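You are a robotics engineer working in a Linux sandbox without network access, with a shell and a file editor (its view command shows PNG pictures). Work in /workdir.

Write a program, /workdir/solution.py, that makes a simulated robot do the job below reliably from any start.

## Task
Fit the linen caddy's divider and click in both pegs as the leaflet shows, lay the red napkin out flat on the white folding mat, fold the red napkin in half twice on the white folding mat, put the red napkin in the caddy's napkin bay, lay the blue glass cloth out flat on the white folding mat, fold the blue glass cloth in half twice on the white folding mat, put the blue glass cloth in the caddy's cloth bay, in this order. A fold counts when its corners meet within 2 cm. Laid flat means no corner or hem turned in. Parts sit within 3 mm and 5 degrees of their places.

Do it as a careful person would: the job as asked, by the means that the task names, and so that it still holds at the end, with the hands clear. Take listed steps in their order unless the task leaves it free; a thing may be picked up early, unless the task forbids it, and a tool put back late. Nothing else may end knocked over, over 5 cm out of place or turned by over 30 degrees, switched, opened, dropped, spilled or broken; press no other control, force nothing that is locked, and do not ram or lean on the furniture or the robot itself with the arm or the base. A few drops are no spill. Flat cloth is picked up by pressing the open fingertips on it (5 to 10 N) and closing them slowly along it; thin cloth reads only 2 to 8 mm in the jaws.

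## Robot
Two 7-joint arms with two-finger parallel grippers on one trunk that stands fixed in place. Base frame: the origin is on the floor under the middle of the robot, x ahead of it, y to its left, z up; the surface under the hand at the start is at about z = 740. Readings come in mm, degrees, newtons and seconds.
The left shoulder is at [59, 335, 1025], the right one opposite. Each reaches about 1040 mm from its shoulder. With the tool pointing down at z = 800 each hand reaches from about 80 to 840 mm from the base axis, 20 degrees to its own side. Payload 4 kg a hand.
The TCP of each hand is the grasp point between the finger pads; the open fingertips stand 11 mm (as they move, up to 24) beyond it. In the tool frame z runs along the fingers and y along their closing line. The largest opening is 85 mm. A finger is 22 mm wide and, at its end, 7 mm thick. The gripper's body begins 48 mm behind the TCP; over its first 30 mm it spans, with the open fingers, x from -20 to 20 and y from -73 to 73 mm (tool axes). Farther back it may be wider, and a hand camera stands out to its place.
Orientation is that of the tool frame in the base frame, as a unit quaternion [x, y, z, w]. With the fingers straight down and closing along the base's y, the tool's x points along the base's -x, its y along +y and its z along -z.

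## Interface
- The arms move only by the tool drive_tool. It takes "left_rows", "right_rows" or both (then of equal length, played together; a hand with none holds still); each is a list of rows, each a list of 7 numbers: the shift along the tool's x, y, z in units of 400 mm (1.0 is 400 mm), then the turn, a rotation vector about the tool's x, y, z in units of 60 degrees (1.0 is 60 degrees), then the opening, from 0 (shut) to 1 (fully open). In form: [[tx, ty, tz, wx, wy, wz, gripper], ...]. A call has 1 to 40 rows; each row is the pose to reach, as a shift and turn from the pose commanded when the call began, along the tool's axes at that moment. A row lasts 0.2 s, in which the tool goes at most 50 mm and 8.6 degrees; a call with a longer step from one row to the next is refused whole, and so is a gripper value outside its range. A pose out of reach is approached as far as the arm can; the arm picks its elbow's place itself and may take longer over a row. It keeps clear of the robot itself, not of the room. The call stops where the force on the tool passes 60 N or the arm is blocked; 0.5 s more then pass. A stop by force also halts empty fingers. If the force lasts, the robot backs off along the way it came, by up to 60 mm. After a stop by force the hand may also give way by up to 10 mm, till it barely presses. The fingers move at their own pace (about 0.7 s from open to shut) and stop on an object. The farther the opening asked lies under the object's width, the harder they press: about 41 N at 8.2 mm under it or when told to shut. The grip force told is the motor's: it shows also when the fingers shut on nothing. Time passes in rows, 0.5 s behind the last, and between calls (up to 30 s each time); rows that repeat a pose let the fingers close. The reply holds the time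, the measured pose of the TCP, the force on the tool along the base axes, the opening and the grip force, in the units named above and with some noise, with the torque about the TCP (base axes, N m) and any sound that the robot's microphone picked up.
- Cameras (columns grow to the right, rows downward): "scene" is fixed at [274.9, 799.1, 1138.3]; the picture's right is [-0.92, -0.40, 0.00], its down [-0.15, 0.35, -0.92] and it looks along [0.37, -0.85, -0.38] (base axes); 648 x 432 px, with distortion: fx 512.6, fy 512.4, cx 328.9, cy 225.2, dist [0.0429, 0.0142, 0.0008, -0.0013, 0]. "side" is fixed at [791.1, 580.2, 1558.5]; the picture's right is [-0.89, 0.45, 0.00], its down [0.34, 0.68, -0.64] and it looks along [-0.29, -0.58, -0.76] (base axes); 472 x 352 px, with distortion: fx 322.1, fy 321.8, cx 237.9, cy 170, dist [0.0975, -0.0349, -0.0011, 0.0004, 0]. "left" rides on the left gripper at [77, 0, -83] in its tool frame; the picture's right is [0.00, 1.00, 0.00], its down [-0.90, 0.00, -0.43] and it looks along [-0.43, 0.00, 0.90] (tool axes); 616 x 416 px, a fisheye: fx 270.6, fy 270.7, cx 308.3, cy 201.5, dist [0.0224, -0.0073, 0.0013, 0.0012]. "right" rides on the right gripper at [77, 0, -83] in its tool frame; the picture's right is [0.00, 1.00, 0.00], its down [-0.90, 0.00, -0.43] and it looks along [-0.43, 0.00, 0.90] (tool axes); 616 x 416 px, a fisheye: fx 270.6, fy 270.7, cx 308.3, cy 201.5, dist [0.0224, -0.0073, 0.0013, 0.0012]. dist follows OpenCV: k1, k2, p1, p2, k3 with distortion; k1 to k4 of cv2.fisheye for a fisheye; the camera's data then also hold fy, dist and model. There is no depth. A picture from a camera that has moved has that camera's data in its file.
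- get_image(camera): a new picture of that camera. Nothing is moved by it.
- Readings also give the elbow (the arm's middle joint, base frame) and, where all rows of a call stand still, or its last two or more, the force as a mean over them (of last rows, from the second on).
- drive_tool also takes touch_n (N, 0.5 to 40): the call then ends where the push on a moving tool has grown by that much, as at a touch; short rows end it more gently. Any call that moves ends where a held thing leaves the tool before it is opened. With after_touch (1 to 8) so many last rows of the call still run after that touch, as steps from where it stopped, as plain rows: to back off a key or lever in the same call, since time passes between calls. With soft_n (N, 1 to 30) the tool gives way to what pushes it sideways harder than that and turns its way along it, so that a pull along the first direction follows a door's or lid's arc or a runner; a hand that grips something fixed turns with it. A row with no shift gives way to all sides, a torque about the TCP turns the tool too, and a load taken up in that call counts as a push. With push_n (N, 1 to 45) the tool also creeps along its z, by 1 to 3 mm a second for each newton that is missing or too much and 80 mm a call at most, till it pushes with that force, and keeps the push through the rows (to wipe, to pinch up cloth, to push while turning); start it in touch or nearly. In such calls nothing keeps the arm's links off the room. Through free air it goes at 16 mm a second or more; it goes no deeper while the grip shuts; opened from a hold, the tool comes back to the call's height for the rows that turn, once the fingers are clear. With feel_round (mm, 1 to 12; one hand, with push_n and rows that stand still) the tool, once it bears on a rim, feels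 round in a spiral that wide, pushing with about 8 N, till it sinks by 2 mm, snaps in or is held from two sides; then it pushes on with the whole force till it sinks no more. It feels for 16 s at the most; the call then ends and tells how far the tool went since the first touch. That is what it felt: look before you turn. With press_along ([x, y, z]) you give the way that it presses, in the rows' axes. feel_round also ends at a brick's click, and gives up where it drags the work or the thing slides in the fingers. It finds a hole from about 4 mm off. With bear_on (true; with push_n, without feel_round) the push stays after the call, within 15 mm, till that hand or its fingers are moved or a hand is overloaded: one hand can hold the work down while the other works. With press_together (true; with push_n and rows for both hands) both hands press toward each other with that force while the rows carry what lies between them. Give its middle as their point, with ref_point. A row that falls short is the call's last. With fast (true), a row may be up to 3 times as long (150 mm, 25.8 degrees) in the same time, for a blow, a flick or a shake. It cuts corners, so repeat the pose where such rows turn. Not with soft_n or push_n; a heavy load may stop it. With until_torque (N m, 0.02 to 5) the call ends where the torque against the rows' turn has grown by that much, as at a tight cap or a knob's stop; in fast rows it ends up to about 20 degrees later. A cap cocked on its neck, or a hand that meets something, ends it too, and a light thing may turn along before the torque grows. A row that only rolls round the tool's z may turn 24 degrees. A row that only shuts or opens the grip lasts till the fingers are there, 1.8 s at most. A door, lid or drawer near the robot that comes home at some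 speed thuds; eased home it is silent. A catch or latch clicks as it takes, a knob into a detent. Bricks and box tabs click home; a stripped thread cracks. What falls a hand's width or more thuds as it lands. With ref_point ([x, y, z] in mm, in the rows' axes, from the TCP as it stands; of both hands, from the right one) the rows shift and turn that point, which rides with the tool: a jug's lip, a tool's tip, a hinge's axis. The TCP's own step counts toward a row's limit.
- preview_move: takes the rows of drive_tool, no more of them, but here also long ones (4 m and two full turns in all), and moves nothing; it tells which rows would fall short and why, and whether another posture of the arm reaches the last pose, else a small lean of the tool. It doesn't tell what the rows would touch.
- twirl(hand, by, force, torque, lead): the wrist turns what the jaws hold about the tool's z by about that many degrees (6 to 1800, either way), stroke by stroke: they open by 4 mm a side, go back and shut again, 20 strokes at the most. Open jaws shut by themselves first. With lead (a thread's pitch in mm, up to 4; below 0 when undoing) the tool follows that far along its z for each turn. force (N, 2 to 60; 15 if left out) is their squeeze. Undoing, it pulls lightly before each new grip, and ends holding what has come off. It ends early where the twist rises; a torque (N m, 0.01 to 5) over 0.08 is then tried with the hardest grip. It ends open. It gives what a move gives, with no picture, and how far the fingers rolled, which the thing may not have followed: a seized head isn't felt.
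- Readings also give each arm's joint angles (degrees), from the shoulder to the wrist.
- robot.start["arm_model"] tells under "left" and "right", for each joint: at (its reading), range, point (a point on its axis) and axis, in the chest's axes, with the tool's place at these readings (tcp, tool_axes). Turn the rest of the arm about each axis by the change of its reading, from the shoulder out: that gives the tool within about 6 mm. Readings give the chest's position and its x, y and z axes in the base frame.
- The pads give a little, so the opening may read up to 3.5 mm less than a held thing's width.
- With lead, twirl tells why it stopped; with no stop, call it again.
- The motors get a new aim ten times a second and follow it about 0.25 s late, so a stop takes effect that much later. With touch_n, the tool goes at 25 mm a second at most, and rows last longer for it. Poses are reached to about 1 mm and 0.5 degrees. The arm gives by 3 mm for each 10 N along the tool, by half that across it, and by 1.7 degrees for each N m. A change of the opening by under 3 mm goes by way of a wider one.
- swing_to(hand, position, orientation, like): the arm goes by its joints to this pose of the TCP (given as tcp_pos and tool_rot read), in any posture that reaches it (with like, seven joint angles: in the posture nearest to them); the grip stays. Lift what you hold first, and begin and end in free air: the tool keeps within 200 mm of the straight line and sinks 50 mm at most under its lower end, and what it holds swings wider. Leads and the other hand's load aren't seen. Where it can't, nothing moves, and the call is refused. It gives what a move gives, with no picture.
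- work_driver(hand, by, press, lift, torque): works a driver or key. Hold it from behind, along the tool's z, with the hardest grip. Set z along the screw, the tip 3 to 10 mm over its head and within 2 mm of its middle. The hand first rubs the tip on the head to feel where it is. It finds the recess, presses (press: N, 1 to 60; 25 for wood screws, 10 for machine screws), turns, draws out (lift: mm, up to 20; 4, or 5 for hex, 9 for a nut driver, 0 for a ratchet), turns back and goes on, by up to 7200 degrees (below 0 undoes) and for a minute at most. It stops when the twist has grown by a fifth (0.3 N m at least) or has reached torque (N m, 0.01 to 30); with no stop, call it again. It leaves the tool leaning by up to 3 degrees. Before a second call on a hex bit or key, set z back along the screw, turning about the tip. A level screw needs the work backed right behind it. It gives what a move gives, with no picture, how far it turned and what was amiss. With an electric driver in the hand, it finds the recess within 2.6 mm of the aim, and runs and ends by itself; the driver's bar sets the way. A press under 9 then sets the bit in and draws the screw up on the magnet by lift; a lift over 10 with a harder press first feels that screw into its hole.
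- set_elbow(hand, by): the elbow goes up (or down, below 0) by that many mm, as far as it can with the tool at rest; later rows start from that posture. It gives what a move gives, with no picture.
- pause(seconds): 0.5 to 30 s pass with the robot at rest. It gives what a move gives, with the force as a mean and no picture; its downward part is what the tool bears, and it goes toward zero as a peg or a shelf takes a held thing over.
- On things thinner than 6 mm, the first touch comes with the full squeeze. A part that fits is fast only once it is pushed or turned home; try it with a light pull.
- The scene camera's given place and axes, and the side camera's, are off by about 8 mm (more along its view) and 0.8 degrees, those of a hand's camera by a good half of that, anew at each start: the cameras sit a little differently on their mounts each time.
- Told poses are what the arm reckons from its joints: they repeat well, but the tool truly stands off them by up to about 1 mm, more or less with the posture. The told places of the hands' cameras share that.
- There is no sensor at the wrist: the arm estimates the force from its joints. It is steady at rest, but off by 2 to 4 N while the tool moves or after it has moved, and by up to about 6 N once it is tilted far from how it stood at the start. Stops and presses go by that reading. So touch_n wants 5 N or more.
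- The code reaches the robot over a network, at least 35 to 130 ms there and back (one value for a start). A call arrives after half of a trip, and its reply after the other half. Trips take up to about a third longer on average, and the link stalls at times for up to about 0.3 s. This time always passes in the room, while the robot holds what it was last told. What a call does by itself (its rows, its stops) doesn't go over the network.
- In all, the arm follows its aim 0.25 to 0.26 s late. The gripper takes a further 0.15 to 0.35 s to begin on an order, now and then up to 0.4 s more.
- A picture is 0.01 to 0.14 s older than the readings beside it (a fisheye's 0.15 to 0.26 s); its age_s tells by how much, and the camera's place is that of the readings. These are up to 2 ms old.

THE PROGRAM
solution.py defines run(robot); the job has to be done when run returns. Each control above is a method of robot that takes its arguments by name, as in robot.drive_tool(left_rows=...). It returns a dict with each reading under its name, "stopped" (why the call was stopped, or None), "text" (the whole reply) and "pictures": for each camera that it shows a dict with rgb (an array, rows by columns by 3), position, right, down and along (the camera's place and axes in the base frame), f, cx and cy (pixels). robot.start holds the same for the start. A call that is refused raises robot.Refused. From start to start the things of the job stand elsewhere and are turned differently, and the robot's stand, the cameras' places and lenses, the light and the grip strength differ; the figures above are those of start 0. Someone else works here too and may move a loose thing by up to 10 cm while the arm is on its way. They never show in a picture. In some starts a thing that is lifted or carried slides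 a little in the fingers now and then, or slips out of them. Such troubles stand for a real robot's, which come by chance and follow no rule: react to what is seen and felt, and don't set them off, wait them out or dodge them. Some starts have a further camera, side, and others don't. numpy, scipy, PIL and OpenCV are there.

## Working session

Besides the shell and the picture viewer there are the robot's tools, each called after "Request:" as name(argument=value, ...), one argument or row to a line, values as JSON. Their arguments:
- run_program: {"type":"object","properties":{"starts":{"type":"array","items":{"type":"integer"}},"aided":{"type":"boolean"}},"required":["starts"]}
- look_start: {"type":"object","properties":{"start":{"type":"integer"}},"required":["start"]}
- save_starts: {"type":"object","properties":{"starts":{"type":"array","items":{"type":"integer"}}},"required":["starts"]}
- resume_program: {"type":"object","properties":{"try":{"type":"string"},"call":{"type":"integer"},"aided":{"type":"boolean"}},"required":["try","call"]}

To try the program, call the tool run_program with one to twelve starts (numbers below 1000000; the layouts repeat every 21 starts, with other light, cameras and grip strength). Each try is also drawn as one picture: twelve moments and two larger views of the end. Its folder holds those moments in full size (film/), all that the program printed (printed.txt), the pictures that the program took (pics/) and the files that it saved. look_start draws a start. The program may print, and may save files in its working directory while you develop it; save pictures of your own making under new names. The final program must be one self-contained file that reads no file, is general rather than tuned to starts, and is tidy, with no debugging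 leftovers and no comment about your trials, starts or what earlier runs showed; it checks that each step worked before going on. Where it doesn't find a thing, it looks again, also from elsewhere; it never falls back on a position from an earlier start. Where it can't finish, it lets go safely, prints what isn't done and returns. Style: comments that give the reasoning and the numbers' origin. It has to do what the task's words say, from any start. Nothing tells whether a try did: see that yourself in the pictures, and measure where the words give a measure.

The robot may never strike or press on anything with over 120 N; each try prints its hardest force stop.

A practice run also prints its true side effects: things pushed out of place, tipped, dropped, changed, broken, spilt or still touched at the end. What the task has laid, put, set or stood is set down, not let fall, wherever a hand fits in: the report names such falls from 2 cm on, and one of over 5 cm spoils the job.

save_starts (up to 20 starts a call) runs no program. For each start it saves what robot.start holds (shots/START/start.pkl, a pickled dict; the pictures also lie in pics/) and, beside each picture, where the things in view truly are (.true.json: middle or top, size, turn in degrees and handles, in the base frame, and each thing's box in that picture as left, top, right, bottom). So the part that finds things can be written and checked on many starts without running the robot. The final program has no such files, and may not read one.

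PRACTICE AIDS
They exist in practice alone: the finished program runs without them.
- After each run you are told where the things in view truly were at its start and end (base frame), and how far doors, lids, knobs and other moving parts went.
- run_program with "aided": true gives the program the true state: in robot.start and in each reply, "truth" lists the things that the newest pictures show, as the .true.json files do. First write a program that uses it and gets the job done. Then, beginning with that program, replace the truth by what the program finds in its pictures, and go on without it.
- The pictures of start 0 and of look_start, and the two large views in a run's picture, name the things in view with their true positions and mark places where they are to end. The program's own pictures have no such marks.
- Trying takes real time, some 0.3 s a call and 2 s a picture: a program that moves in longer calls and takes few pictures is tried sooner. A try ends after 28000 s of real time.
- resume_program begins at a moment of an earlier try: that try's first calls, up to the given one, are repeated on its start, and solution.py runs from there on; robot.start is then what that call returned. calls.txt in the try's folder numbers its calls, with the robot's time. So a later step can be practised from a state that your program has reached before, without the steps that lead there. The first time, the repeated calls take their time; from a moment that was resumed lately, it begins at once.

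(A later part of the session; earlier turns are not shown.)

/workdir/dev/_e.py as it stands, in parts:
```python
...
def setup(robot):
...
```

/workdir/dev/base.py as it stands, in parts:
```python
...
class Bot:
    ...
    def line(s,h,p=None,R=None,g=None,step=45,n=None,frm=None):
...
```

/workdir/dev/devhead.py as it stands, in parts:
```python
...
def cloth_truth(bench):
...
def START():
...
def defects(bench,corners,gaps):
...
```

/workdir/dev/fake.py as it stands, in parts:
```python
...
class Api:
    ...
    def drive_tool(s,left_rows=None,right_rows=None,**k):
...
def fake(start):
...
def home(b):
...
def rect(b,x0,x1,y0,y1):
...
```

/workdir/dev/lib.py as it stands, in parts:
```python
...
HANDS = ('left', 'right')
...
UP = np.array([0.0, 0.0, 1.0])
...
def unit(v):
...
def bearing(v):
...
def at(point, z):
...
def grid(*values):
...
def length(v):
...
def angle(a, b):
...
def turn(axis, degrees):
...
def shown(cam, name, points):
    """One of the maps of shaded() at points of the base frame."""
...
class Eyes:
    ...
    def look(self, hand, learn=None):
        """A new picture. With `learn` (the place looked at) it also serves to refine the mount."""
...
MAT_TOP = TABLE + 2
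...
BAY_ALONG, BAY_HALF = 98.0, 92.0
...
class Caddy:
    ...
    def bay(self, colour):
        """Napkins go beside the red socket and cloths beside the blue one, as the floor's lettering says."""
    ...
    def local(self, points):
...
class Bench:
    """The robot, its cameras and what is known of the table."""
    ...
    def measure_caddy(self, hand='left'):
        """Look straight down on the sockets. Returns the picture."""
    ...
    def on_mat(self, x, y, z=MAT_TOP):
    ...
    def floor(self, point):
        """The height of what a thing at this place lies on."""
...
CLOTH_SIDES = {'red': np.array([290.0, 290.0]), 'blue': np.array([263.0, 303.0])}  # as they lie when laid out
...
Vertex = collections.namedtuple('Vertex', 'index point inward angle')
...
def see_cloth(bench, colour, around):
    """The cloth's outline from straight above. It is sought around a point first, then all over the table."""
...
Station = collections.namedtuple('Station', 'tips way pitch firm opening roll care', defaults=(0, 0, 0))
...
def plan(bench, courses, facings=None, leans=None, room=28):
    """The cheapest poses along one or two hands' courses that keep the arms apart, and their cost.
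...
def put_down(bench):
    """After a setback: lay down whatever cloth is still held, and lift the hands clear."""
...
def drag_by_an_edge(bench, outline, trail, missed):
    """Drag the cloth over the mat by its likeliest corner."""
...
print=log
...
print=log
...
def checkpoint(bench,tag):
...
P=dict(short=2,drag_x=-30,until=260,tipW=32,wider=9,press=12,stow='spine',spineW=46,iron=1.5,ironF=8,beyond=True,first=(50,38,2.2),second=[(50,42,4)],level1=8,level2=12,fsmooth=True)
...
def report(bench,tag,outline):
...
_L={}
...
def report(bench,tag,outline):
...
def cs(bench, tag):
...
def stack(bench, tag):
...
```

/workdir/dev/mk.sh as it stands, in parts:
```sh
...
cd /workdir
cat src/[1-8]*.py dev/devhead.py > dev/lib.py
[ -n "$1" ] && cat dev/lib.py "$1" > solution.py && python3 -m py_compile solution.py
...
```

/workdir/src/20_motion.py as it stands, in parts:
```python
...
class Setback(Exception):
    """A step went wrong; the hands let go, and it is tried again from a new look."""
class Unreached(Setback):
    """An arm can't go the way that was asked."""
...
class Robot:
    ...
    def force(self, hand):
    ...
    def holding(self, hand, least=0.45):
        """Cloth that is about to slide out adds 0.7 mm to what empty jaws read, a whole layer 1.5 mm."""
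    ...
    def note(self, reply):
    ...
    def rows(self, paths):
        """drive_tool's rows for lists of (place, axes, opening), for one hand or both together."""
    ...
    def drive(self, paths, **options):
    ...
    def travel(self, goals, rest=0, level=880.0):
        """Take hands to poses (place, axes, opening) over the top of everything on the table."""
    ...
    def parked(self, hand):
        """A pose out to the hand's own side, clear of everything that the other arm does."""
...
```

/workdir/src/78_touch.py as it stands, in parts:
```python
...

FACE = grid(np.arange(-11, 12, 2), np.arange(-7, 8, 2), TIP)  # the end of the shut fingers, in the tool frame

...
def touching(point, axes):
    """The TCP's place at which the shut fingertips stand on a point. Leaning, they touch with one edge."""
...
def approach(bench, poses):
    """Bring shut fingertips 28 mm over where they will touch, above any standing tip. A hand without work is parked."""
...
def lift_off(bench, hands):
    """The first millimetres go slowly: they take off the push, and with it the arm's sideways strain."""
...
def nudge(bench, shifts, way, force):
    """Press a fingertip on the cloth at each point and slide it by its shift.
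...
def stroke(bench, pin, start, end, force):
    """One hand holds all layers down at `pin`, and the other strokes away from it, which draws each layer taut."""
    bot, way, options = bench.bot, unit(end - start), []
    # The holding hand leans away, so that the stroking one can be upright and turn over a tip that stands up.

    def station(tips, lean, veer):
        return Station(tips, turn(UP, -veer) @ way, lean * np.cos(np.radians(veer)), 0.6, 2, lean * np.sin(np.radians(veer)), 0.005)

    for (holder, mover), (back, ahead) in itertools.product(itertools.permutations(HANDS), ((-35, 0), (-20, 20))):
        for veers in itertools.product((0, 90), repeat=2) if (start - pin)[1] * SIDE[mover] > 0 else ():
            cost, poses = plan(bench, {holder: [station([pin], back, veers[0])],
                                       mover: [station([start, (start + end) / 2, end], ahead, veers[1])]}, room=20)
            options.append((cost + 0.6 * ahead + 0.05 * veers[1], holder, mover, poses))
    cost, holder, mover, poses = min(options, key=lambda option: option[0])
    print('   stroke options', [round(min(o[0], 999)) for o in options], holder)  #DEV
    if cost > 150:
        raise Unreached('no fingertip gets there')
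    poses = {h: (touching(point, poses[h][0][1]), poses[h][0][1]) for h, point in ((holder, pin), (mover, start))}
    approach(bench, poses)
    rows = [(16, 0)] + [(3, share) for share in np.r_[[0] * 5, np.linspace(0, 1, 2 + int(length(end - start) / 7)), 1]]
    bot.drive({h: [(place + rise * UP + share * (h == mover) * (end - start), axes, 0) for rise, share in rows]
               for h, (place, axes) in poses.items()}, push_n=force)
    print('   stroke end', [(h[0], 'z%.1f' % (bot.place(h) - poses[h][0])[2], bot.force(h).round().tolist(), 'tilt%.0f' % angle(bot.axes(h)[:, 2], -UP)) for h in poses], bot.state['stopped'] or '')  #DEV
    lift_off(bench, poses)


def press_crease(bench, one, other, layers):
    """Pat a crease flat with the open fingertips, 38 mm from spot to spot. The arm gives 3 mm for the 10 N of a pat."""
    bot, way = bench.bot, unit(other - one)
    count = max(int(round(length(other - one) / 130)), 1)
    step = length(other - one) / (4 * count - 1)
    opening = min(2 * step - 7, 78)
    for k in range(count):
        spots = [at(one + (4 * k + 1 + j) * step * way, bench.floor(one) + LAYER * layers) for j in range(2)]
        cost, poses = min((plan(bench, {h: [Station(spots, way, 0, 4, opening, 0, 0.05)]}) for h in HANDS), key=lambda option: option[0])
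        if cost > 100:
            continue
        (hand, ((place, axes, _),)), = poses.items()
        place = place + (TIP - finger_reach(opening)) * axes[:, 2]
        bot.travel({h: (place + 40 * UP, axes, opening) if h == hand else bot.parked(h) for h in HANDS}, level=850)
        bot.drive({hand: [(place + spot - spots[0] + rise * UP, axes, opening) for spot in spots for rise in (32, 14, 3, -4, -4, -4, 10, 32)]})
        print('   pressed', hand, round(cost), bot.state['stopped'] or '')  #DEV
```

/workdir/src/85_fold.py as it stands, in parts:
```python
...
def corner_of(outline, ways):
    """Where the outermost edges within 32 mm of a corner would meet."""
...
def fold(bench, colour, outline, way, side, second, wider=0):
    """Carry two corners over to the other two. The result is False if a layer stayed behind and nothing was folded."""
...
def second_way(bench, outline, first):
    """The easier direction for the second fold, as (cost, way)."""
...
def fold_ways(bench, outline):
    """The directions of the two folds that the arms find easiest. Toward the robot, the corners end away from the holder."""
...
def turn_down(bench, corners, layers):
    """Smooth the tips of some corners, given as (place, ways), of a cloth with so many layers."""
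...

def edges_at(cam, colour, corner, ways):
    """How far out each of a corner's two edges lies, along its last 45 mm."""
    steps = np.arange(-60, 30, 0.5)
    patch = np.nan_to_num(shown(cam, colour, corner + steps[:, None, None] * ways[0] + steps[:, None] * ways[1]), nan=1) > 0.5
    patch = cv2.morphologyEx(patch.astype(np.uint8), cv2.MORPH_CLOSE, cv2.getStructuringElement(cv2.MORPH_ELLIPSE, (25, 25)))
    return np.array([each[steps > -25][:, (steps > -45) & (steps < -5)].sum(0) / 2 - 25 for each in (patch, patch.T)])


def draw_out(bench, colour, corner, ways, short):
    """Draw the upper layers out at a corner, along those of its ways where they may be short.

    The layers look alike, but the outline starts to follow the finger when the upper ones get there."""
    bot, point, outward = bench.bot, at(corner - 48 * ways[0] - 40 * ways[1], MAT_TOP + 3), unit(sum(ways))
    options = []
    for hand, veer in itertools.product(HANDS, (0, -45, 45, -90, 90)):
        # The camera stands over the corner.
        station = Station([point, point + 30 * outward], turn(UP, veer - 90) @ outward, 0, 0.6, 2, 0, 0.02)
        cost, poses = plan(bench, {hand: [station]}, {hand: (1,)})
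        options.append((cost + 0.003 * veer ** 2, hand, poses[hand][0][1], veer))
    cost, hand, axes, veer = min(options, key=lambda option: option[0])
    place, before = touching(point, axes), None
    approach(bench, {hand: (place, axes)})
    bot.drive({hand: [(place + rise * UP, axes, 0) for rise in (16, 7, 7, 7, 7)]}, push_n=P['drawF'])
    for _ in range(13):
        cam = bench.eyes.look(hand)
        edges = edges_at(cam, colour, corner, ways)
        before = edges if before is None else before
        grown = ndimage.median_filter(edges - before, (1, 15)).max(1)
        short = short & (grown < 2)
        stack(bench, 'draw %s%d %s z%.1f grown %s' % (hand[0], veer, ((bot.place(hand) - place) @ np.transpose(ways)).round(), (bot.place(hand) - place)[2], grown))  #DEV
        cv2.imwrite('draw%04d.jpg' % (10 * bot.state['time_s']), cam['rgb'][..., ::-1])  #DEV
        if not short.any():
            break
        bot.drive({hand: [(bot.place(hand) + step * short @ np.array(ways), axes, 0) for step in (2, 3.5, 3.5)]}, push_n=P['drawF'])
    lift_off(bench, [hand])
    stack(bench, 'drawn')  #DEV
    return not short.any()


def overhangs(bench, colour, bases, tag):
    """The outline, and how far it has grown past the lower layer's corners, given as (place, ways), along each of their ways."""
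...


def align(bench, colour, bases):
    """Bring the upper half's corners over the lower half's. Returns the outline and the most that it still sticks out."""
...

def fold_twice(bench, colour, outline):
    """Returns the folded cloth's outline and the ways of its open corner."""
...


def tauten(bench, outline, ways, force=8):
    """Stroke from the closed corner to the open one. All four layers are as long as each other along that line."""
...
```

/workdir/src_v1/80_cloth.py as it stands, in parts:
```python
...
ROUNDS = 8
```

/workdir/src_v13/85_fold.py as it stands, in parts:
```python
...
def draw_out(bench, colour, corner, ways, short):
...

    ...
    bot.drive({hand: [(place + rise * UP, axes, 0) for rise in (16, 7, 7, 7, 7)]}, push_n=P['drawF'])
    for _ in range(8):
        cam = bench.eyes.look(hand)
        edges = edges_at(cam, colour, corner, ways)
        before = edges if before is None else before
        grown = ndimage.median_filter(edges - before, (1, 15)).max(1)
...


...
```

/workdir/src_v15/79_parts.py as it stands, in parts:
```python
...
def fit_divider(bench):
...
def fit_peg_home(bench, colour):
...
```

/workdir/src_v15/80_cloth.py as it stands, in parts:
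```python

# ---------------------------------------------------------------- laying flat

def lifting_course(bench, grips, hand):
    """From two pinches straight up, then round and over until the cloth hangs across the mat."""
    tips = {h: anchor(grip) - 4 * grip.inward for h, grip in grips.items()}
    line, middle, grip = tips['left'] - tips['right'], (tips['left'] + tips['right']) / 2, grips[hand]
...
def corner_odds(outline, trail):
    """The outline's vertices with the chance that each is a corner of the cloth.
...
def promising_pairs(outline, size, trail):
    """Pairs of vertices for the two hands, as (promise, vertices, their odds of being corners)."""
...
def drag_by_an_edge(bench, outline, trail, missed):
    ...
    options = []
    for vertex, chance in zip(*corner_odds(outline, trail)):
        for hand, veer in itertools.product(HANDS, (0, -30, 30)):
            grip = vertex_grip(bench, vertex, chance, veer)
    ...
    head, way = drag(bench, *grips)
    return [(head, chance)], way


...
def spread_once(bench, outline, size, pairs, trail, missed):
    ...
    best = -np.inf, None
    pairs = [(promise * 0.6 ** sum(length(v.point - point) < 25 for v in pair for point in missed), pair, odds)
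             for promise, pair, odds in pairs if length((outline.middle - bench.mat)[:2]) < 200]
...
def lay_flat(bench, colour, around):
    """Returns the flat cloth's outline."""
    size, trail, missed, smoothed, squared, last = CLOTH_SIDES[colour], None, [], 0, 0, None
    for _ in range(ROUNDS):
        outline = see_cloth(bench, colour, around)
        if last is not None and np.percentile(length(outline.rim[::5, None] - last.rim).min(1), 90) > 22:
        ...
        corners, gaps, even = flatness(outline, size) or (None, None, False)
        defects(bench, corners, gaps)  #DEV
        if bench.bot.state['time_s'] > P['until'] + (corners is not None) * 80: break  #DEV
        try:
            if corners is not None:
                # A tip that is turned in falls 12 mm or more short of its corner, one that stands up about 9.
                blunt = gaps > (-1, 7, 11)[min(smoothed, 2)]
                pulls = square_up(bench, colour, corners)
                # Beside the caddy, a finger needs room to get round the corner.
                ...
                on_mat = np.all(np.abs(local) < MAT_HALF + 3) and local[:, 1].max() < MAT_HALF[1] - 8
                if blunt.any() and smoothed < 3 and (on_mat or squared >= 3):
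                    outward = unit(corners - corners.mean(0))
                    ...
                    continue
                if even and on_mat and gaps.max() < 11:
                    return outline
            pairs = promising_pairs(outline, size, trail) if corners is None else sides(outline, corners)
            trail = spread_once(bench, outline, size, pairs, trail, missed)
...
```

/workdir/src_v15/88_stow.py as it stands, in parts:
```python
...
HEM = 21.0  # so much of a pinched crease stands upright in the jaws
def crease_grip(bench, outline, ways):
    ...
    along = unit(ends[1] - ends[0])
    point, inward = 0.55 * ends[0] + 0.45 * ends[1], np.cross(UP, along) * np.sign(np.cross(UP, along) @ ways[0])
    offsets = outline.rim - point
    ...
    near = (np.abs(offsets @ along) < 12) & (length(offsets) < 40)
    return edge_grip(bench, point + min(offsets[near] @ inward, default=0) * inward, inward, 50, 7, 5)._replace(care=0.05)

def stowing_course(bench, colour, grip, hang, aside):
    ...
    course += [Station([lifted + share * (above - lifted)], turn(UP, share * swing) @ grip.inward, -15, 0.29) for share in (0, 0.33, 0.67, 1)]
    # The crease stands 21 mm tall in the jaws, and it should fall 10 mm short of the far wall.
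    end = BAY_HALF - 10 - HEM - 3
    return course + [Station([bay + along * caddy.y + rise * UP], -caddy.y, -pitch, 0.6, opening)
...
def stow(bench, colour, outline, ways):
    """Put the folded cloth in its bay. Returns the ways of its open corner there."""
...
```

```bash
cd /workdir; cp -r src src_v16; python3 - <<'E'
import re
def sub(f,a,b,n=1):
    s=open('src/'+f).read(); assert s.count(a)>=1,(f,a); open('src/'+f,'w').write(s.replace(a,b) if n==0 else s.replace(a,b,n))
# stroke in short steps with a force check
s=open('src/78_touch.py').read()
i=s.index("    rows = [(16, 0)] + [(3, share)"); j=s.index("def press_crease")
s=s[:i]+'''    bot.drive({h: [(place + rise * UP, axes, 0) for rise in (16, 5, 5, 5, 5)] for h, (place, axes) in poses.items()}, push_n=force)
    count = int(length(end - start) / 14) + 1
    for _ in range(count):
        bot.drive({h: [(bot.place(h) + share * (h == mover) * (end - start) / count, bot.axes(h), 0) for share in (0.5, 1)]
                   for h in poses}, push_n=force)
        print(' %.0f/%.0f' % (-bot.force(mover) @ way, bot.force(mover)[2]), end='')  #DEV
        # Sliding takes up to 11 N. More means that a pleat has wrapped round the fingertip and would cling to it.
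        if -bot.force(mover) @ way > 15:
            bot.drive({mover: [(bot.place(mover) - back * way + back / 4 * UP, bot.axes(mover), 0) for back in (6, 14)]})
            break
    print('   stroke end', [(h[0], 'z%.1f' % (bot.place(h) - poses[h][0])[2], bot.force(h).round().tolist(), 'tilt%.0f' % angle(bot.axes(h)[:, 2], -UP)) for h in poses], bot.state['stopped'] or '')  #DEV
    lift_off(bench, poses)
'''
open('src/78_touch.py','w').write(s)

s=open('src/85_fold.py').read()
i=s.index("def edges_at"); j=s.index("def overhangs")
s=s[:i]+'''def edges_at(cam, colour, corner, ways):
    """How far out each of a corner's two edges lies, along its last 45 mm."""
    steps = np.arange(-70, 35, 0.5)
    patch = np.nan_to_num(shown(cam, colour, corner + steps[:, None, None] * ways[0] + steps[:, None] * ways[1]), nan=1) > 0.5
    patch = cv2.morphologyEx(patch.astype(np.uint8), cv2.MORPH_CLOSE, cv2.getStructuringElement(cv2.MORPH_ELLIPSE, (25, 25)))
    return np.array([each[steps > -32][:, (steps > -45) & (steps < -5)].sum(0) / 2 - 32 for each in (patch, patch.T)])


def draw_out(bench, colour, corner, ways, short, unsure=False):
    """Draw the upper layers out at a corner, along those of its ways where they may be short. Tells if they got there.

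    The layers look alike, but the outline starts to follow the finger when the upper ones reach it.
    If it is `unsure` whether they stick out instead, they are first pushed in as long as it follows."""
    bot, outward, options = bench.bot, unit(sum(ways)), []
    point = corner - (48 + 10 * unsure) * ways[0] - (40 + 8 * unsure) * ways[1]
    point = at(point, bench.floor(point) + 3)
    for hand, veer in itertools.product(HANDS, (0, -45, 45, -90, 90)):
        # The camera stands over the corner.
        station = Station([point, point + 30 * outward], turn(UP, veer - 90) @ outward, 0, 0.6, 2, 0, 0.02)
        cost, poses = plan(bench, {hand: [station]}, {hand: (1,)})
        options.append((cost + 0.003 * veer ** 2, hand, poses[hand][0][1], veer))
    cost, hand, axes, veer = min(options, key=lambda option: option[0])
    if cost > 150:
        raise Unreached('no fingertip gets there')

    def slide(path):
        bot.drive({hand: [(each, axes, 0) for each in path]}, push_n=FINGER_PUSH)
        cam = bench.eyes.look(hand)
        cv2.imwrite('draw%04d.jpg' % (10 * bot.state['time_s']), cam['rgb'][..., ::-1])  #DEV
        return edges_at(cam, colour, corner, ways)

    place, proud = touching(point, axes), short & unsure
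    approach(bench, {hand: (place, axes)})
    edges = slide([place + rise * UP for rise in (16, 7, 7, 7, 7)])
    for _ in range(6):
        if proud.any():
            before, edges = edges, slide([bot.place(hand) - step * proud @ np.array(ways) for step in (4, 7, 7)])
            proud = proud & (np.percentile(before, 85, axis=1) - np.percentile(edges, 85, axis=1) > 3)
            stack(bench, 'push %s%d %s shrunk %s' % (hand[0], veer, ((bot.place(hand) - place) @ np.transpose(ways)).round(), np.percentile(before, 85, axis=1) - np.percentile(edges, 85, axis=1)))  #DEV
    first = edges
    for _ in range(13 + 4 * unsure):
        if short.any():
            before, edges = edges, slide([bot.place(hand) + step * short @ np.array(ways) for step in (2, 3.5, 3.5)])
            # The lower layers creep along too, but by a quarter of the finger's way at the most.
            lately, wholly = (ndimage.median_filter(edges - then, (1, 15)).max(1) for then in (before, first))
            short = short & (lately < 2.4) & (wholly < 4.4)
            stack(bench, 'draw %s%d %s z%.1f grown %s %s' % (hand[0], veer, ((bot.place(hand) - place) @ np.transpose(ways)).round(), (bot.place(hand) - place)[2], wholly, lately))  #DEV
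    lift_off(bench, [hand])
    stack(bench, 'drawn')  #DEV
    return not short.any()


'''+s[j:]
i=s.index("def fold_twice")
s=s[:i]+'''def tauten(bench, outline, ways):
    """Stroke from the closed corner to the open one. All four layers are as long as each other along that line."""
    closed, corner = corner_of(outline, (-ways[0], -ways[1])), corner_of(outline, ways)
    way = unit(corner - closed)
    stroke(bench, *(at(point, MAT_TOP + 4) for point in (closed + 28 * way, closed + 95 * way, corner - P['stop'] * way)), 8)


def align_four(bench, colour, base, ways):
    """Bring the upper two of four layers over the lower two's corner `base`. Returns the outline."""
    outline = overhangs(bench, colour, [(base, ways)], 'TWICE')[0]
    try:
        tauten(bench, outline, ways)
    except Unreached:
        turn_down(bench, [(base, ways)], 4)
    stack(bench, 'STROKED')  #DEV
    outline, (over,) = overhangs(bench, colour, [(base, ways)], 'TWICE')
    for _ in range(2):
        # A curled tip lies some millimetres inside the outline, so that may stick out a little.
        proud = over > (13, 11)
        if proud.any():
            nudge(bench, [(at(base - 30 * sum(ways), MAT_TOP + 3), -((over - 3) * proud) @ np.array(ways))], ways[0], FINGER_PUSH)
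            outline, (over,) = overhangs(bench, colour, [(base, ways)], 'TWICE')
    if np.any(over < 5):
        reached = draw_out(bench, colour, base, ways, over < 5)
        outline, (over,) = overhangs(bench, colour, [(base, ways)], 'TWICE')
        if not reached:
            raise Setback('a corner has fallen short')
    if over.max() > 22 or not is_quarter(outline, colour):
        raise Setback("the corners of the second fold don't meet")
    return outline


def is_quarter(outline, colour):
    """Whether an outline is that of the cloth folded twice: its creases add a little to a quarter."""
    return 0.2 < outline.area / CLOTH_SIDES[colour].prod() < 0.33 and length(outline.box - np.roll(outline.box, 1, 0)).max() < 205


def fold_twice(bench, colour, outline):
    """Returns the folded cloth's outline and the ways of its open corner."""
    first, second = fold_ways(bench, outline)
    bases = [(corner_of(outline, ways), ways) for ways in ((first, second), (first, -second))]
    fold(bench, colour, outline, first, second, False)
    for attempt in range(3):
        turn_down(bench, bases[attempt > 0:], 2)
        stack(bench, 'smoothed')  #DEV
        outline, apart = align(bench, colour, bases)
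        checkpoint(bench, 'once')  #DEV
        if apart > 25 or not 0.44 < outline.area / CLOTH_SIDES[colour].prod() < 0.6:
            raise Setback("the corners of the first fold don't meet")
        second = second_way(bench, outline, first)[1]
        ways = second, first
        base = corner_of(outline, ways)
        if fold(bench, colour, outline, second, first, True, 9 * attempt):
            return align_four(bench, colour, base, ways), ways
    raise Setback('the fingers catch only one layer')
'''
s=s.replace("P['drawF']","FINGER_PUSH")
open('src/85_fold.py','w').write(s)
sub('78_touch.py',"FACE = grid(","FINGER_PUSH = 7.5  # enough to stand clear of the force reading's 4 N error\nFACE = grid(")
sub('88_stow.py',"0.55 * ends[0] + 0.45 * ends[1]","P['mid'] * ends[0] + (1 - P['mid']) * ends[1]")
sub('88_stow.py',"it should fall 10 mm short of the far wall.\n    end = BAY_HALF - 10 - HEM - 3","it should fall 20 mm short of the far wall.\n    end = BAY_HALF - 20 - HEM - 3")
sub('88_stow.py',"inward, 50, 7, 5)._replace","inward, *P['stowgrip'])._replace")
open('src/88_stow.py','a').write('''

def seen_in_bay(bench, colour):
    """The outline of the folded cloth in its bay. Its raised edges seem to lie up to 15 mm farther out than they do."""
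    caddy = bench.caddy
    outline = see_cloth(bench, colour, caddy.bay(colour))
    report(bench, 'STOWED', outline)  #DEV
    if np.abs(caddy.local(outline.rim) - caddy.local(caddy.bay(colour)))[:, :2].max() > BAY_HALF + 15:
        raise Setback('it has not come down inside its bay')
    if not is_quarter(outline, colour):
        raise Setback('it has come unfolded')
    return outline


def settle(bench, colour, ways):
    """Hanging from one pinch shifts the upper half on the lower one, so it is drawn back over it in the bay."""
    outline = seen_in_bay(bench, colour)
    askew = (bearing(outline.box[1] - outline.box[0]) - bearing(ways[0]) + 45) % 90 - 45
    ways = tuple(turn(UP, askew) @ way for way in ways)
    _L['second'], _L['first'] = ways; stack(bench, 'IN BAY askew %.0f' % askew)  #DEV
    try:
        if not draw_out(bench, colour, corner_of(outline, ways), ways, np.array([True, True]), unsure=True):
            raise Setback('it has come unfolded')
    except Unreached:
        print('  settle unreached')  #DEV
        return
    seen_in_bay(bench, colour)
''')
# lay_flat: once seen flat, a slightly blunt corner is no reason to start over
sub('80_cloth.py',"size, trail, missed, smoothed, squared, last = CLOTH_SIDES[colour], None, [], 0, 0, None","size, trail, missed, smoothed, squared, last, bluntest = CLOTH_SIDES[colour], None, [], 0, 0, None, 11")
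sub('80_cloth.py',"                blunt = gaps > (-1, 7, 11)[min(smoothed, 2)]\n","                blunt = gaps > (-1, bluntest - 3, bluntest)[min(smoothed, 2)]\n")
sub('80_cloth.py',"""                if even and on_mat and gaps.max() < 11:
                    return outline
""","""                if even and on_mat and gaps.max() < bluntest:
                    return outline
                bluntest += 2
""")
sub('80_cloth.py',"""                if blunt.any() and smoothed < 3 and""","""                if smoothed and even and gaps.max() < 11:
                    # Sliding it into place rounds a corner off without turning it in.
                    bluntest = max(bluntest, 14)
                if blunt.any() and smoothed < 3 and""")
sub('80_cloth.py',"promise * 0.6 ** sum","promise * 0.5 ** sum")
sub('80_cloth.py',"""    for vertex, chance in zip(*corner_odds(outline, trail)):
        for hand, veer""","""    # Where no finger gets round an edge, as in a bay, both come down on the cloth.
    for vertex, chance in [*zip(*corner_odds(outline, trail)), (Vertex(0, outline.middle - 15 * bench.caddy.x, bench.caddy.x, 180), -1)]:
        for hand, veer""")
sub('80_cloth.py',"return [(head, chance)], way","return [(head, max(chance, 0))], way")
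sub('80_cloth.py',"    for _ in range(ROUNDS):\n","    while bench.bot.state['time_s'] < PATIENCE:\n")
sub('80_cloth.py',"        if bench.bot.state['time_s'] > P['until'] + (corners is not None) * 80: break  #DEV\n","")
sub('80_cloth.py',"# ---------------------------------------------------------------- laying flat\n","# ---------------------------------------------------------------- laying flat\n\nPATIENCE = 3000  # seconds after which no cloth is taken up anew\n\n")
open('src/90_main.py','w').write('''

# ---------------------------------------------------------------- the job

def carry_over(bench, colour, outline, ways):
    """Stow the folded cloth. It gets another try while it still lies folded on the mat."""
    for attempt in range(3):
        if attempt:
            outline = see_cloth(bench, colour, bench.mat)
            if not is_quarter(outline, colour) or bench.floor(outline.middle) != MAT_TOP:
                break
        try:
            return stow(bench, colour, outline, ways)
        except Setback as trouble:
            print('Carrying the %s cloth: %s.' % (colour, trouble))
            put_down(bench)
    raise Setback('it did not get into its bay')


def put_away(bench, colour):
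    """Lay a cloth flat, fold it twice and put it in its bay. Whatever goes wrong, it is laid flat again."""
    around = bench.on_mat(0, -350)
    while bench.bot.state['time_s'] < PATIENCE:
        try:
            # The caddy is loose, and the hands work close beside it.
            bench.measure_caddy()
            outline = lay_flat(bench, colour, around)
            checkpoint(bench, 'flat'); cs(bench, 'FLAT')  #DEV
            around = bench.mat
            outline, ways = fold_twice(bench, colour, outline)
            bench.measure_caddy()
            ways = carry_over(bench, colour, outline, ways)
            around = bench.caddy.bay(colour)
            _L['second'], _L['first'] = ways; stack(bench, 'free')  #DEV
            bench.measure_caddy()
            return settle(bench, colour, ways)
        except Setback as trouble:
            print('The %s cloth needs doing again: %s.' % (colour, trouble))
            _L.clear()  #DEV
            put_down(bench)
    raise Setback('it takes too long')


def run(robot):
    bench = Bench(robot)
    steps = [('finding the mat and the caddy', bench.survey),
             ('fitting the divider', lambda: fit_divider(bench)),
             ('clicking in the blue peg', lambda: fit_peg_home(bench, 'blue')),
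             ('clicking in the red peg', lambda: fit_peg_home(bench, 'red')),
             ('folding and stowing the napkin', lambda: put_away(bench, 'red')),
             ('folding and stowing the glass cloth', lambda: put_away(bench, 'blue'))]
    while steps:
        try:
            steps[0][1]()
        except (Setback, robot.Refused) as trouble:
            print('Stopped (%s). Not done: %s.' % (trouble, ', '.join(name for name, _ in steps)))
            break
        print('DONE', steps[0][0], bench.bot.state['time_s'])  #DEV
        steps.pop(0)
    stand_clear(bench)


def stand_clear(bench):
    """Let go of whatever is still held, and take both hands away from the work."""
    bot = bench.bot
    try:
        if bench.caddy is not None and any(bot.holding(h) for h in HANDS):
            put_down(bench)
        bot.travel({h: bot.parked(h) for h in HANDS})
    except (Setback, bot.api.Refused) as trouble:
        print('The hands could not be parked: %s.' % trouble)
''')
E
sed -n '/    def note/,/    def travel/p' src/20_motion.py; sed -n '/^def fit_divider/,$p' src/79_parts.py | grep -n "def \|except\|raise\|for attempt" 
```

```text
    def note(self, reply):
        self.state.update(reply)
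        self.snaps += 'snap' in str(reply.get('heard'))
        return reply

    def pause(self, seconds):
        return self.note(self.api.pause(seconds=seconds))

    def raise_elbows(self, hands):
        """Turns of the tool swing the elbow out, and then the wrist runs into its limits. True if one had to rise."""
        sunk = {h: self.arm[h].elbow(self.place(h) - self.arm[h].hand * self.axes(h)[:, 2])[2] - self.state[h + '_elbow'][2] for h in hands}
        for hand in hands:
            if sunk[hand] > 20:
                t0 = self.state['time_s']  #DEV
                self.note(self.api.set_elbow(hand=hand, by=float(sunk[hand])))
                print('   elbow', hand, round(sunk[hand]), 'dt %.1f' % (self.state['time_s'] - t0), np.round(self.state[hand + '_joint angles']).astype(int).tolist())  #DEV
        return max(sunk.values()) > 20

    def picture(self, camera):
        return self.note(self.api.get_image(camera=camera))['pictures'][camera]

    def rows(self, paths):
        """drive_tool's rows for lists of (place, axes, opening), for one hand or both together."""
        rows = {}
        for hand, path in paths.items():
            place, axes = self.place(hand), self.axes(hand)
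            rows[hand + '_rows'] = [[*(axes.T @ (p - place) / 400).tolist(),
                                     *(np.degrees(Rotation.from_matrix(axes.T @ r).as_rotvec()) / 60).tolist(),
                                     float(np.clip((width or 0) / self.FULL, 0, 1))] for p, r, width in path]
        return rows

    def reaches(self, paths):
        """Whether the robot itself finds that these poses can be passed in turn."""
        reply = self.api.preview_move(**self.rows(paths))
        if 'every row is in reach' not in reply['text']: print('  PREVIEW', reply['text'][:260].replace('\n', ' | '))  #DEV
        return 'every row is in reach' in reply['text']

    def drive(self, paths, **options):
        reply = self.note(self.api.drive_tool(**self.rows(paths), **options))
        self.asked.update({hand: path[-1][2] for hand, path in paths.items()})
        reply['short'] = any('out of reach' in key for key in reply)
        if reply['short']: print('SHORT', [(k, v) for k, v in reply.items() if 'out of reach' in k], {h[0]: np.round(reply[h + '_joint angles']).astype(int).tolist() for h in paths})  #DEV
        return reply

    @staticmethod
    def between(start, goal, count, arm=None):
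        """Rows from one pose to the next. The yaw goes the short way, or as the last joint of `arm` allows."""
        (yaw0, lean0), (yaw1, lean1) = yaw_and_lean(start[1]), yaw_and_lean(goal[1])
        if arm is None or abs(wrap(yaw1 - yaw0)) < 30:
            yaw1 = yaw0 + wrap(yaw1 - yaw0)
        else:
            yaw0, yaw1 = arm.unwound(yaw0, start[0]), arm.unwound(yaw1, goal[0])
        return [(start[0] + (goal[0] - start[0]) * s, leaning(yaw0 + (yaw1 - yaw0) * s, lean0 + (lean1 - lean0) * s),
                 goal[2]) for s in np.arange(1, count + 1) / count]

    @staticmethod
    def longest_row(start, rows, step):
        """The longest of these rows as a share of what a row may be (8.6 degrees, less a margin)."""
        return max(max(np.linalg.norm(b[0] - a[0]) / step, np.degrees(Rotation.from_matrix(a[1].T @ b[1]).magnitude()) / 8.2)
                   for a, b in zip([start] + rows, rows))

    def go(self, ways, step=45.0, rest=0, **options):
        """Move through waypoints (place, axes, opening) on straight lines; None keeps a value.

        Two hands pass their waypoints together. `rest` rows stand still at the end."""
        now = {h: self.pose(h) for h in ways}
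        legs = []
        for leg in zip(*ways.values()):
            now = {h: tuple(old if new is None else new for old, new in zip(now[h], point))
                   for h, point in zip(ways, leg)}
            legs.append(now)
        raised = False
        while True:
            now = first = {h: self.pose(h) for h in ways}
            rows = []
            for index, goals in enumerate(legs):
                count = 1
                while True:
                    part = {h: self.between(now[h], goals[h], count) for h in ways}
                    excess = max(self.longest_row(now[h], part[h], step) for h in ways)
                    if excess <= 1:
                        break
                    count = int(np.ceil(count * excess))
                rows += [(index, {h: part[h][k] for h in ways}) for k in range(count)]
                now = goals
            rows += rows[-1:] * rest
            # A call has 40 rows at most, and a turn vector is unique only below 180 degrees.
            count = next((k for k, (_, row) in enumerate(rows[:40]) if any(
                Rotation.from_matrix(first[h][1].T @ row[h][1]).magnitude() > np.radians(170) for h in ways)), 40)
            held = [h for h in HANDS if self.holding(h)]
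            reply = self.drive({h: [row[h] for _, row in rows[:count]] for h in ways}, **options)
            if 'left the tool' in (reply['stopped'] or ''):
                # Cloth that only brushed the fingers ends a call too, so it is the jaws that tell.
                self.drive({h: [self.pose(h)] * 3 for h in held or ways})
                if any(self.asked[h] == 0 and not self.holding(h) for h in held):
                    raise Setback('it slid from the fingers')
                print('  (left the tool, going on)')  #DEV
            elif reply['stopped'] and 'touch_n' not in options:
                raise Setback(reply['stopped'])
            elif reply['short'] and any(length(self.place(h) - legs[-1][h][0]) > 6 for h in ways):
                if raised or not self.raise_elbows(ways):
                    raise Unreached('a pose is out of reach')
                raised = True
            elif count >= len(rows) or reply['stopped'] or reply['short']:
                return reply
            reached = min(range(len(rows[:count])), key=lambda k: sum(
                length(rows[k][1][h][0] - self.place(h)) + 100 * np.linalg.norm(rows[k][1][h][1] - self.axes(h)) for h in ways))
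            legs = legs[rows[min(reached + 1, len(rows) - 1)][0]:]

    def move(self, hand, place=None, axes=None, opening=None, **options):
        place = None if place is None else np.asarray(place, float)
        return self.go({hand: [(place, axes, opening)]}, **options)

    def pose(self, hand):
        return self.place(hand), self.axes(hand), self.asked[hand]

    def route(self, hand, goal, level):
        """Waypoints up to a level, across and down to a goal, leaned as little as the arm's reach demands."""
        arm, start = self.arm[hand], self.pose(hand)
        goal = tuple(old if new is None else new for old, new in zip(start, goal))
        first, last = ((at(place, max(place[2], level)), axes, opening) for place, axes, opening in (start, goal))
        return [(place, arm.eased([place], axes), opening)
                for place, axes, opening in [first] + self.between(first, last, 5, arm)] + [goal]

    def travel(self, goals, rest=0, level=880.0):
1:def fit_divider(bench):
15:        except Setback as trouble:
20:    raise Setback("the divider isn't in its slot")
25:def peg_grip(bench, pose, goal, point):
57:def locate_peg(bench, colour, around, ruled_out):
73:def take_peg(bench, colour, pose, hand, place, axes):
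80:        raise Setback('the %s peg is not where it was' % colour)
83:        raise Setback('the fingers missed the %s peg' % colour)
87:def insert_peg(bench, colour, hand, offset, axes):
112:            raise Setback('it slid from the fingers')
116:    raise Setback("the %s peg won't go into its socket" % colour)
119:def peg_seated(bench, colour, hand, snapped):
133:def fit_peg_home(bench, colour):
170:        except Setback as trouble:
178:    raise Setback("the %s peg isn't in its socket" % colour)
```

```bash
cd /workdir; python3 - <<'E'
def sub(f,a,b,n=1):
    s=open('src/'+f).read(); assert s.count(a)>=1,(f,a); open('src/'+f,'w').write(s.replace(a,b,n))
sub('20_motion.py',"        reply = self.note(self.api.drive_tool(**self.rows(paths), **options))\n","""        try:
            reply = self.note(self.api.drive_tool(**self.rows(paths), **options))
        except self.api.Refused as refusal:
            raise Setback('a move was refused (%s)' % refusal) from None
""")
sub('90_main.py',"    while bench.bot.state['time_s'] < PATIENCE:\n        try:","    for _ in range(8):\n        if bench.bot.state['time_s'] > PATIENCE:\n            break\n        try:")
sub('90_main.py',"raise Setback('it takes too long')","raise Setback('too many tries have failed')")
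sub('80_cloth.py',"    while bench.bot.state['time_s'] < PATIENCE:\n","    for _ in range(40):\n")
sub('80_cloth.py',"        defects(bench, corners, gaps)  #DEV\n","        defects(bench, corners, gaps)  #DEV\n        if corners is None and bench.bot.state['time_s'] > PATIENCE:\n            break\n")
sub('80_cloth.py',"            pairs = promising_pairs(outline, size, trail) if corners is None","            if bench.bot.state['time_s'] > PATIENCE + 60: break  #DEV\n            pairs = promising_pairs(outline, size, trail) if corners is None")
E
sed -i 's#cat src/\[1-8\]\*.py#cat src/[1-9]*.py#' dev/mk.sh
cat >> dev/devhead.py <<'E'
P.update(first=(((40, 3.2), (40, 3.2)), (6, 6), (-10, 2)), second=(((50, 4.5), (40, 3)), (4, 1), (-11, -4)), stop=6, mid=0.46, stowgrip=(50,7,5), sweep_pitch=-3)
E
cat > dev/e77.py <<'E'
_odds = corner_odds
def aided_odds(bench):
    def corner_odds(outline, trail):
        vertices, odds = _odds(outline, trail); t = cloth_truth(bench)
        if not t: return vertices, odds
        T = np.array(t['own_corners'])
        return vertices, [0.95 if length((T - v.point)[:, :2]).min() < 18 else min(o, 0.5) for v, o in zip(vertices, odds)]
    globals()['corner_odds'] = corner_odds
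def run(robot):
    global PATIENCE
    bench = setup(robot); k = START() // 21; aided_odds(bench); PATIENCE = 300
    colour = 'blue' if k % 2 else 'red'; bench.colour = colour
    if colour == 'blue': P['drag_x'] = 90
    P.update(stop=(6, 24)[k // 2 % 2], stowgrip=((50, 7, 5), (50, 7, 5), (42, 6, 4))[k % 3]); print('VARIANT', P['stop'], P['stowgrip'])
    try: put_away(bench, colour); print('ALLDONE')
    except Setback as e: print('SETBACK', e)
    except Exception: print(traceback.format_exc())
E
cat dev/setup_part.py dev/e77.py > dev/_e.py; dev/mk.sh dev/_e.py; python3 -m pyflakes solution.py 2>/dev/null | grep -v redefin | head; cd dev; cat f14.py | head -50
```

```text
from fake import *
import time
P.update(drawF=7.5)
for s in map(int,sys.argv[1:]):
    b,api=fake(s); print('start',s,b.mat); x,y=np.eye(3)[:2]
    o=rect(b,-149,7,-160,138); e=[corner_of(o,(x,k*y))-7*x-14*k*y for k in (-1,1)]; t=api.st['time_s']; press_crease(b,*e,2); print(' t',api.st['time_s']-t,api.worst)
    o=rect(b,-149,7,-160,-4); ways=(-y,-x); home(b); t=time.time()
    try: tauten(b,o,ways); print(' mat',api.worst,time.time()-t)
    except Setback as e: print(e)
    for col in ('red','blue'):
        c=b.caddy.bay(col)-b.mat; o=rect(b,c[0]-75,c[0]+75,c[1]-68,c[1]+82); home(b)
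        try: lib.inch(b,o,ways); print(' bay',col,api.worst)
        except Setback as e: print(e)
```

```bash
cd /workdir/dev; cat fake.py | head -70; cat > f15.py <<'E'
from fake import *
import time
for s in map(int,sys.argv[1:]):
    b,api=fake(s); print('start',s,b.mat); x,y=np.eye(3)[:2]
    o=rect(b,-149,7,-160,-4); ways=(-y,-x); home(b); t=time.time()
    try: tauten(b,o,ways); print(' mat',api.worst,time.time()-t)
    except Setback as e: print(e)
    b.eyes.look=lambda h: dict(rgb=np.zeros((4,4,3),np.uint8))
    lib.edges_at=lambda *a: np.zeros((2,79))
    for col in ('red','blue'):
        for sx in (1,-1):
            c=b.caddy.bay(col)-b.mat; o=rect(b,c[0]-75,c[0]+75,c[1]-78,c[1]+72); home(b); lib.see_cloth=lambda *a:o; lib.report=lambda *a:0
            try: lib.settle(b,col,(-y,sx*x)); print(' bay',col,api.worst)
            except Setback as e: print(e,api.worst)
    try: lib.mark=lambda *a:0; lib.drag_by_an_edge(b,o,None,[])
    except Setback as e: print('drag',e,api.worst)
E
python3 f15.py 11 1 2>&1 | cut -c1-200 | tail -40; rm -f draw*.jpg
```

```text
"""A kinematic stand-in for the robot: checks that the planning code runs, and the poses' slack."""
import sys,pickle; sys.path.insert(0,'/workdir/dev')
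import numpy as np, lib
from lib import *
from truths import truth as true_things
print=lib.print=lib._print
VERB=[True]
class Api:
    Refused=KeyError
    def __init__(s,start):
        s.start=pickle.load(open('/workdir/shots/%d/start.pkl'%start,'rb')); s.st=dict(s.start); s.worst=(1e9,1e9); s.bot=None
    def drive_tool(s,left_rows=None,right_rows=None,**k):
        P={}
        for h,rows in (('left',left_rows),('right',right_rows)):
            p,R=np.array(s.st[h+'_tcp_pos']),Rotation.from_quat(s.st[h+'_tool_rot']).as_matrix()
            if rows is None: P[h]=[(p,R)]*40; continue
            P[h]=[(p+R@np.array(r[:3])*400,R@Rotation.from_rotvec(np.radians(np.array(r[3:6])*60)).as_matrix()) for r in rows]
            s.st[h+'_tcp_pos']=P[h][-1][0].tolist(); s.st[h+'_tool_rot']=Rotation.from_matrix(P[h][-1][1]).as_quat().tolist(); s.st[h+'_opening']=max(rows[-1][6]*85,2)
        sl=min(s.bot.arm[h].slack(*q) for h in P for q in P[h]); g=min(s.bot.gap(a,b) for a,b in zip(P['left'],P['right']))
        if sl<-10 and VERB[0]:
            import traceback
            h,k=min(((h,k) for h in P for k in range(len(P[h]))),key=lambda a:s.bot.arm[a[0]].slack(*P[a[0]][a[1]]))
            y,l=yaw_and_lean(P[h][k][1]); print('   slack',round(sl),h,k,len(P[h]),P[h][k][0].round(),round(y),l[:2].round(),[f.name+':%d'%f.lineno for f in traceback.extract_stack()[-5:-2]],s.bot.arm[h].posture(*P[h][k]).round())
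        s.worst=(min(s.worst[0],sl),min(s.worst[1],g)); s.st['time_s']+=0.5+0.2*len(left_rows or right_rows)
        return dict(s.st,stopped=None)
    def preview_move(s,**k): return dict(text='every row is in reach')
    def pause(s,seconds): return dict(s.st,stopped=None)
def fake(start):
    api=Api(start); b=Bench(api); api.bot=b.bot; t=true_things(start)
    b.mat=np.array(t['white folding mat']['top']); b.mat_axes=np.eye(3)
    b.caddy=Caddy(b.mat+[-61,399.2,38],b.mat+[139,399.2,38]); h=b.mat+[207,0,0]
    b.holder=[(h-[0,75,0],h+[0,75,0],35,HOLDER_TOP)]; b.colour='red'
    b.bot.raise_elbows=lambda hands:False; b.bot.wound=lambda h:False; home(b); return b,api
def home(b):
    api=b.bot.api
    for h,pose in (('left',b.bot.parked('left')),('right',b.bot.viewing('right',b.mat,330))):
        api.st[h+'_tcp_pos']=pose[0].tolist(); api.st[h+'_tool_rot']=Rotation.from_matrix(pose[1]).as_quat().tolist()
    b.bot.state.update(api.st); api.worst=(1e9,1e9)
def rect(b,x0,x1,y0,y1):
    c=[b.on_mat(*p,744) for p in ((x0,y0),(x1,y0),(x1,y1),(x0,y1))]
    return Outline(np.concatenate([np.linspace(c[k-1],c[k],100,endpoint=False) for k in range(4)]),True)

lib.mark=lambda *a:print('MOVE',a[1])
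lib.stretch=lambda b,l:length(b.bot.tips('left')-b.bot.tips('right'))
start 11 [598. -35. 742.]
   stroke options [2, 17, 2, 17, 17, 26, 17, 26] left
 0/0 0/0 0/0 0/0 0/0 0/0 0/0 0/0 0/0   stroke end [('l', 'z5.0', [0.0, 0.0, 0.0], 'tilt35'), ('r', 'z5.0', [0.0, 0.0, 0.0], 'tilt0')] 
 mat (np.float64(15.677868511231623), np.float64(20.8307938595578)) 0.1785292625427246
it has come unfolded (np.float64(62.153487853176685), np.float64(479.8922902647869))
it has come unfolded (np.float64(34.98599848646357), np.float64(479.8922902647869))
   slack -13 left 1 3 [801. 195. 778.] -45 [ 3. -3.] ['settle:2548', 'draw_out:2374', 'slide:2358'] [ 9. 85.  0.  2. -2. 91. 36.]
   slack -17 left 1 3 [804. 191. 778.] -45 [ 3. -3.] ['settle:2548', 'draw_out:2374', 'slide:2358'] [10. 86.  0.  2. -2. 91. 35.]
   slack -21 left 1 3 [808. 188. 778.] -45 [ 3. -3.] ['settle:2548', 'draw_out:2374', 'slide:2358'] [10. 86.  0.  2. -2. 92. 35.]
   slack -25 left 1 3 [811. 184. 778.] -45 [ 3. -3.] ['settle:2548', 'draw_out:2374', 'slide:2358'] [10. 87.  0.  2. -2. 93. 35.]
   slack -29 left 1 3 [815. 181. 778.] -45 [ 3. -3.] ['settle:2548', 'draw_out:2374', 'slide:2358'] [10. 87.  0.  2. -2. 93. 35.]
   slack -33 left 1 3 [818. 177. 778.] -45 [ 3. -3.] ['settle:2548', 'draw_out:2374', 'slide:2358'] [10. 88.  0.  2. -2. 94. 34.]
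   slack -36 left 3 4 [818. 177. 806.] -45 [ 3. -3.] ['settle:2548', 'draw_out:2379', 'lift_off:1411'] [10. 86.  0.  2. -2. 97. 34.]
it has come unfolded (np.float64(-36.06297234983799), np.float64(479.8922902647869))
it has come unfolded (np.float64(54.00658356880149), np.float64(479.8922902647869))
   q hover {'l': [-14, 24, 32, 72, -12, 87, -135], 'r': [-40, 33, -80, 85, 33, 89, 141]}
  pinched [('l', 'W52', 'lean0', 2.0)] 
start 1 [ 398. -135.  742.]
   stroke options [7, 18, 7, 18, 22, 36, 22, 36] left
 0/0 0/0 0/0 0/0 0/0 0/0 0/0 0/0 0/0   stroke end [('l', 'z5.0', [0.0, 0.0, 0.0], 'tilt35'), ('r', 'z5.0', [0.0, 0.0, 0.0], 'tilt20')] 
 mat (np.float64(6.803282044210903), np.float64(-4.412557623535427)) 0.22359395027160645
it has come unfolded (np.float64(28.99722446520866), np.float64(243.59164781461794))
it has come unfolded (np.float64(7.072050260853985), np.float64(333.2631775478235))
it has come unfolded (np.float64(7.217285372698072), np.float64(359.0665206335271))
it has come unfolded (np.float64(7.072050260853985), np.float64(359.0665206335271))
   q hover {'l': [44, 20, -1, 87, 0, 73, 135], 'r': [-7, 34, 40, 71, -21, 82, -135]}
  pinched [('r', 'W52', 'lean0', 2.0)] 
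```

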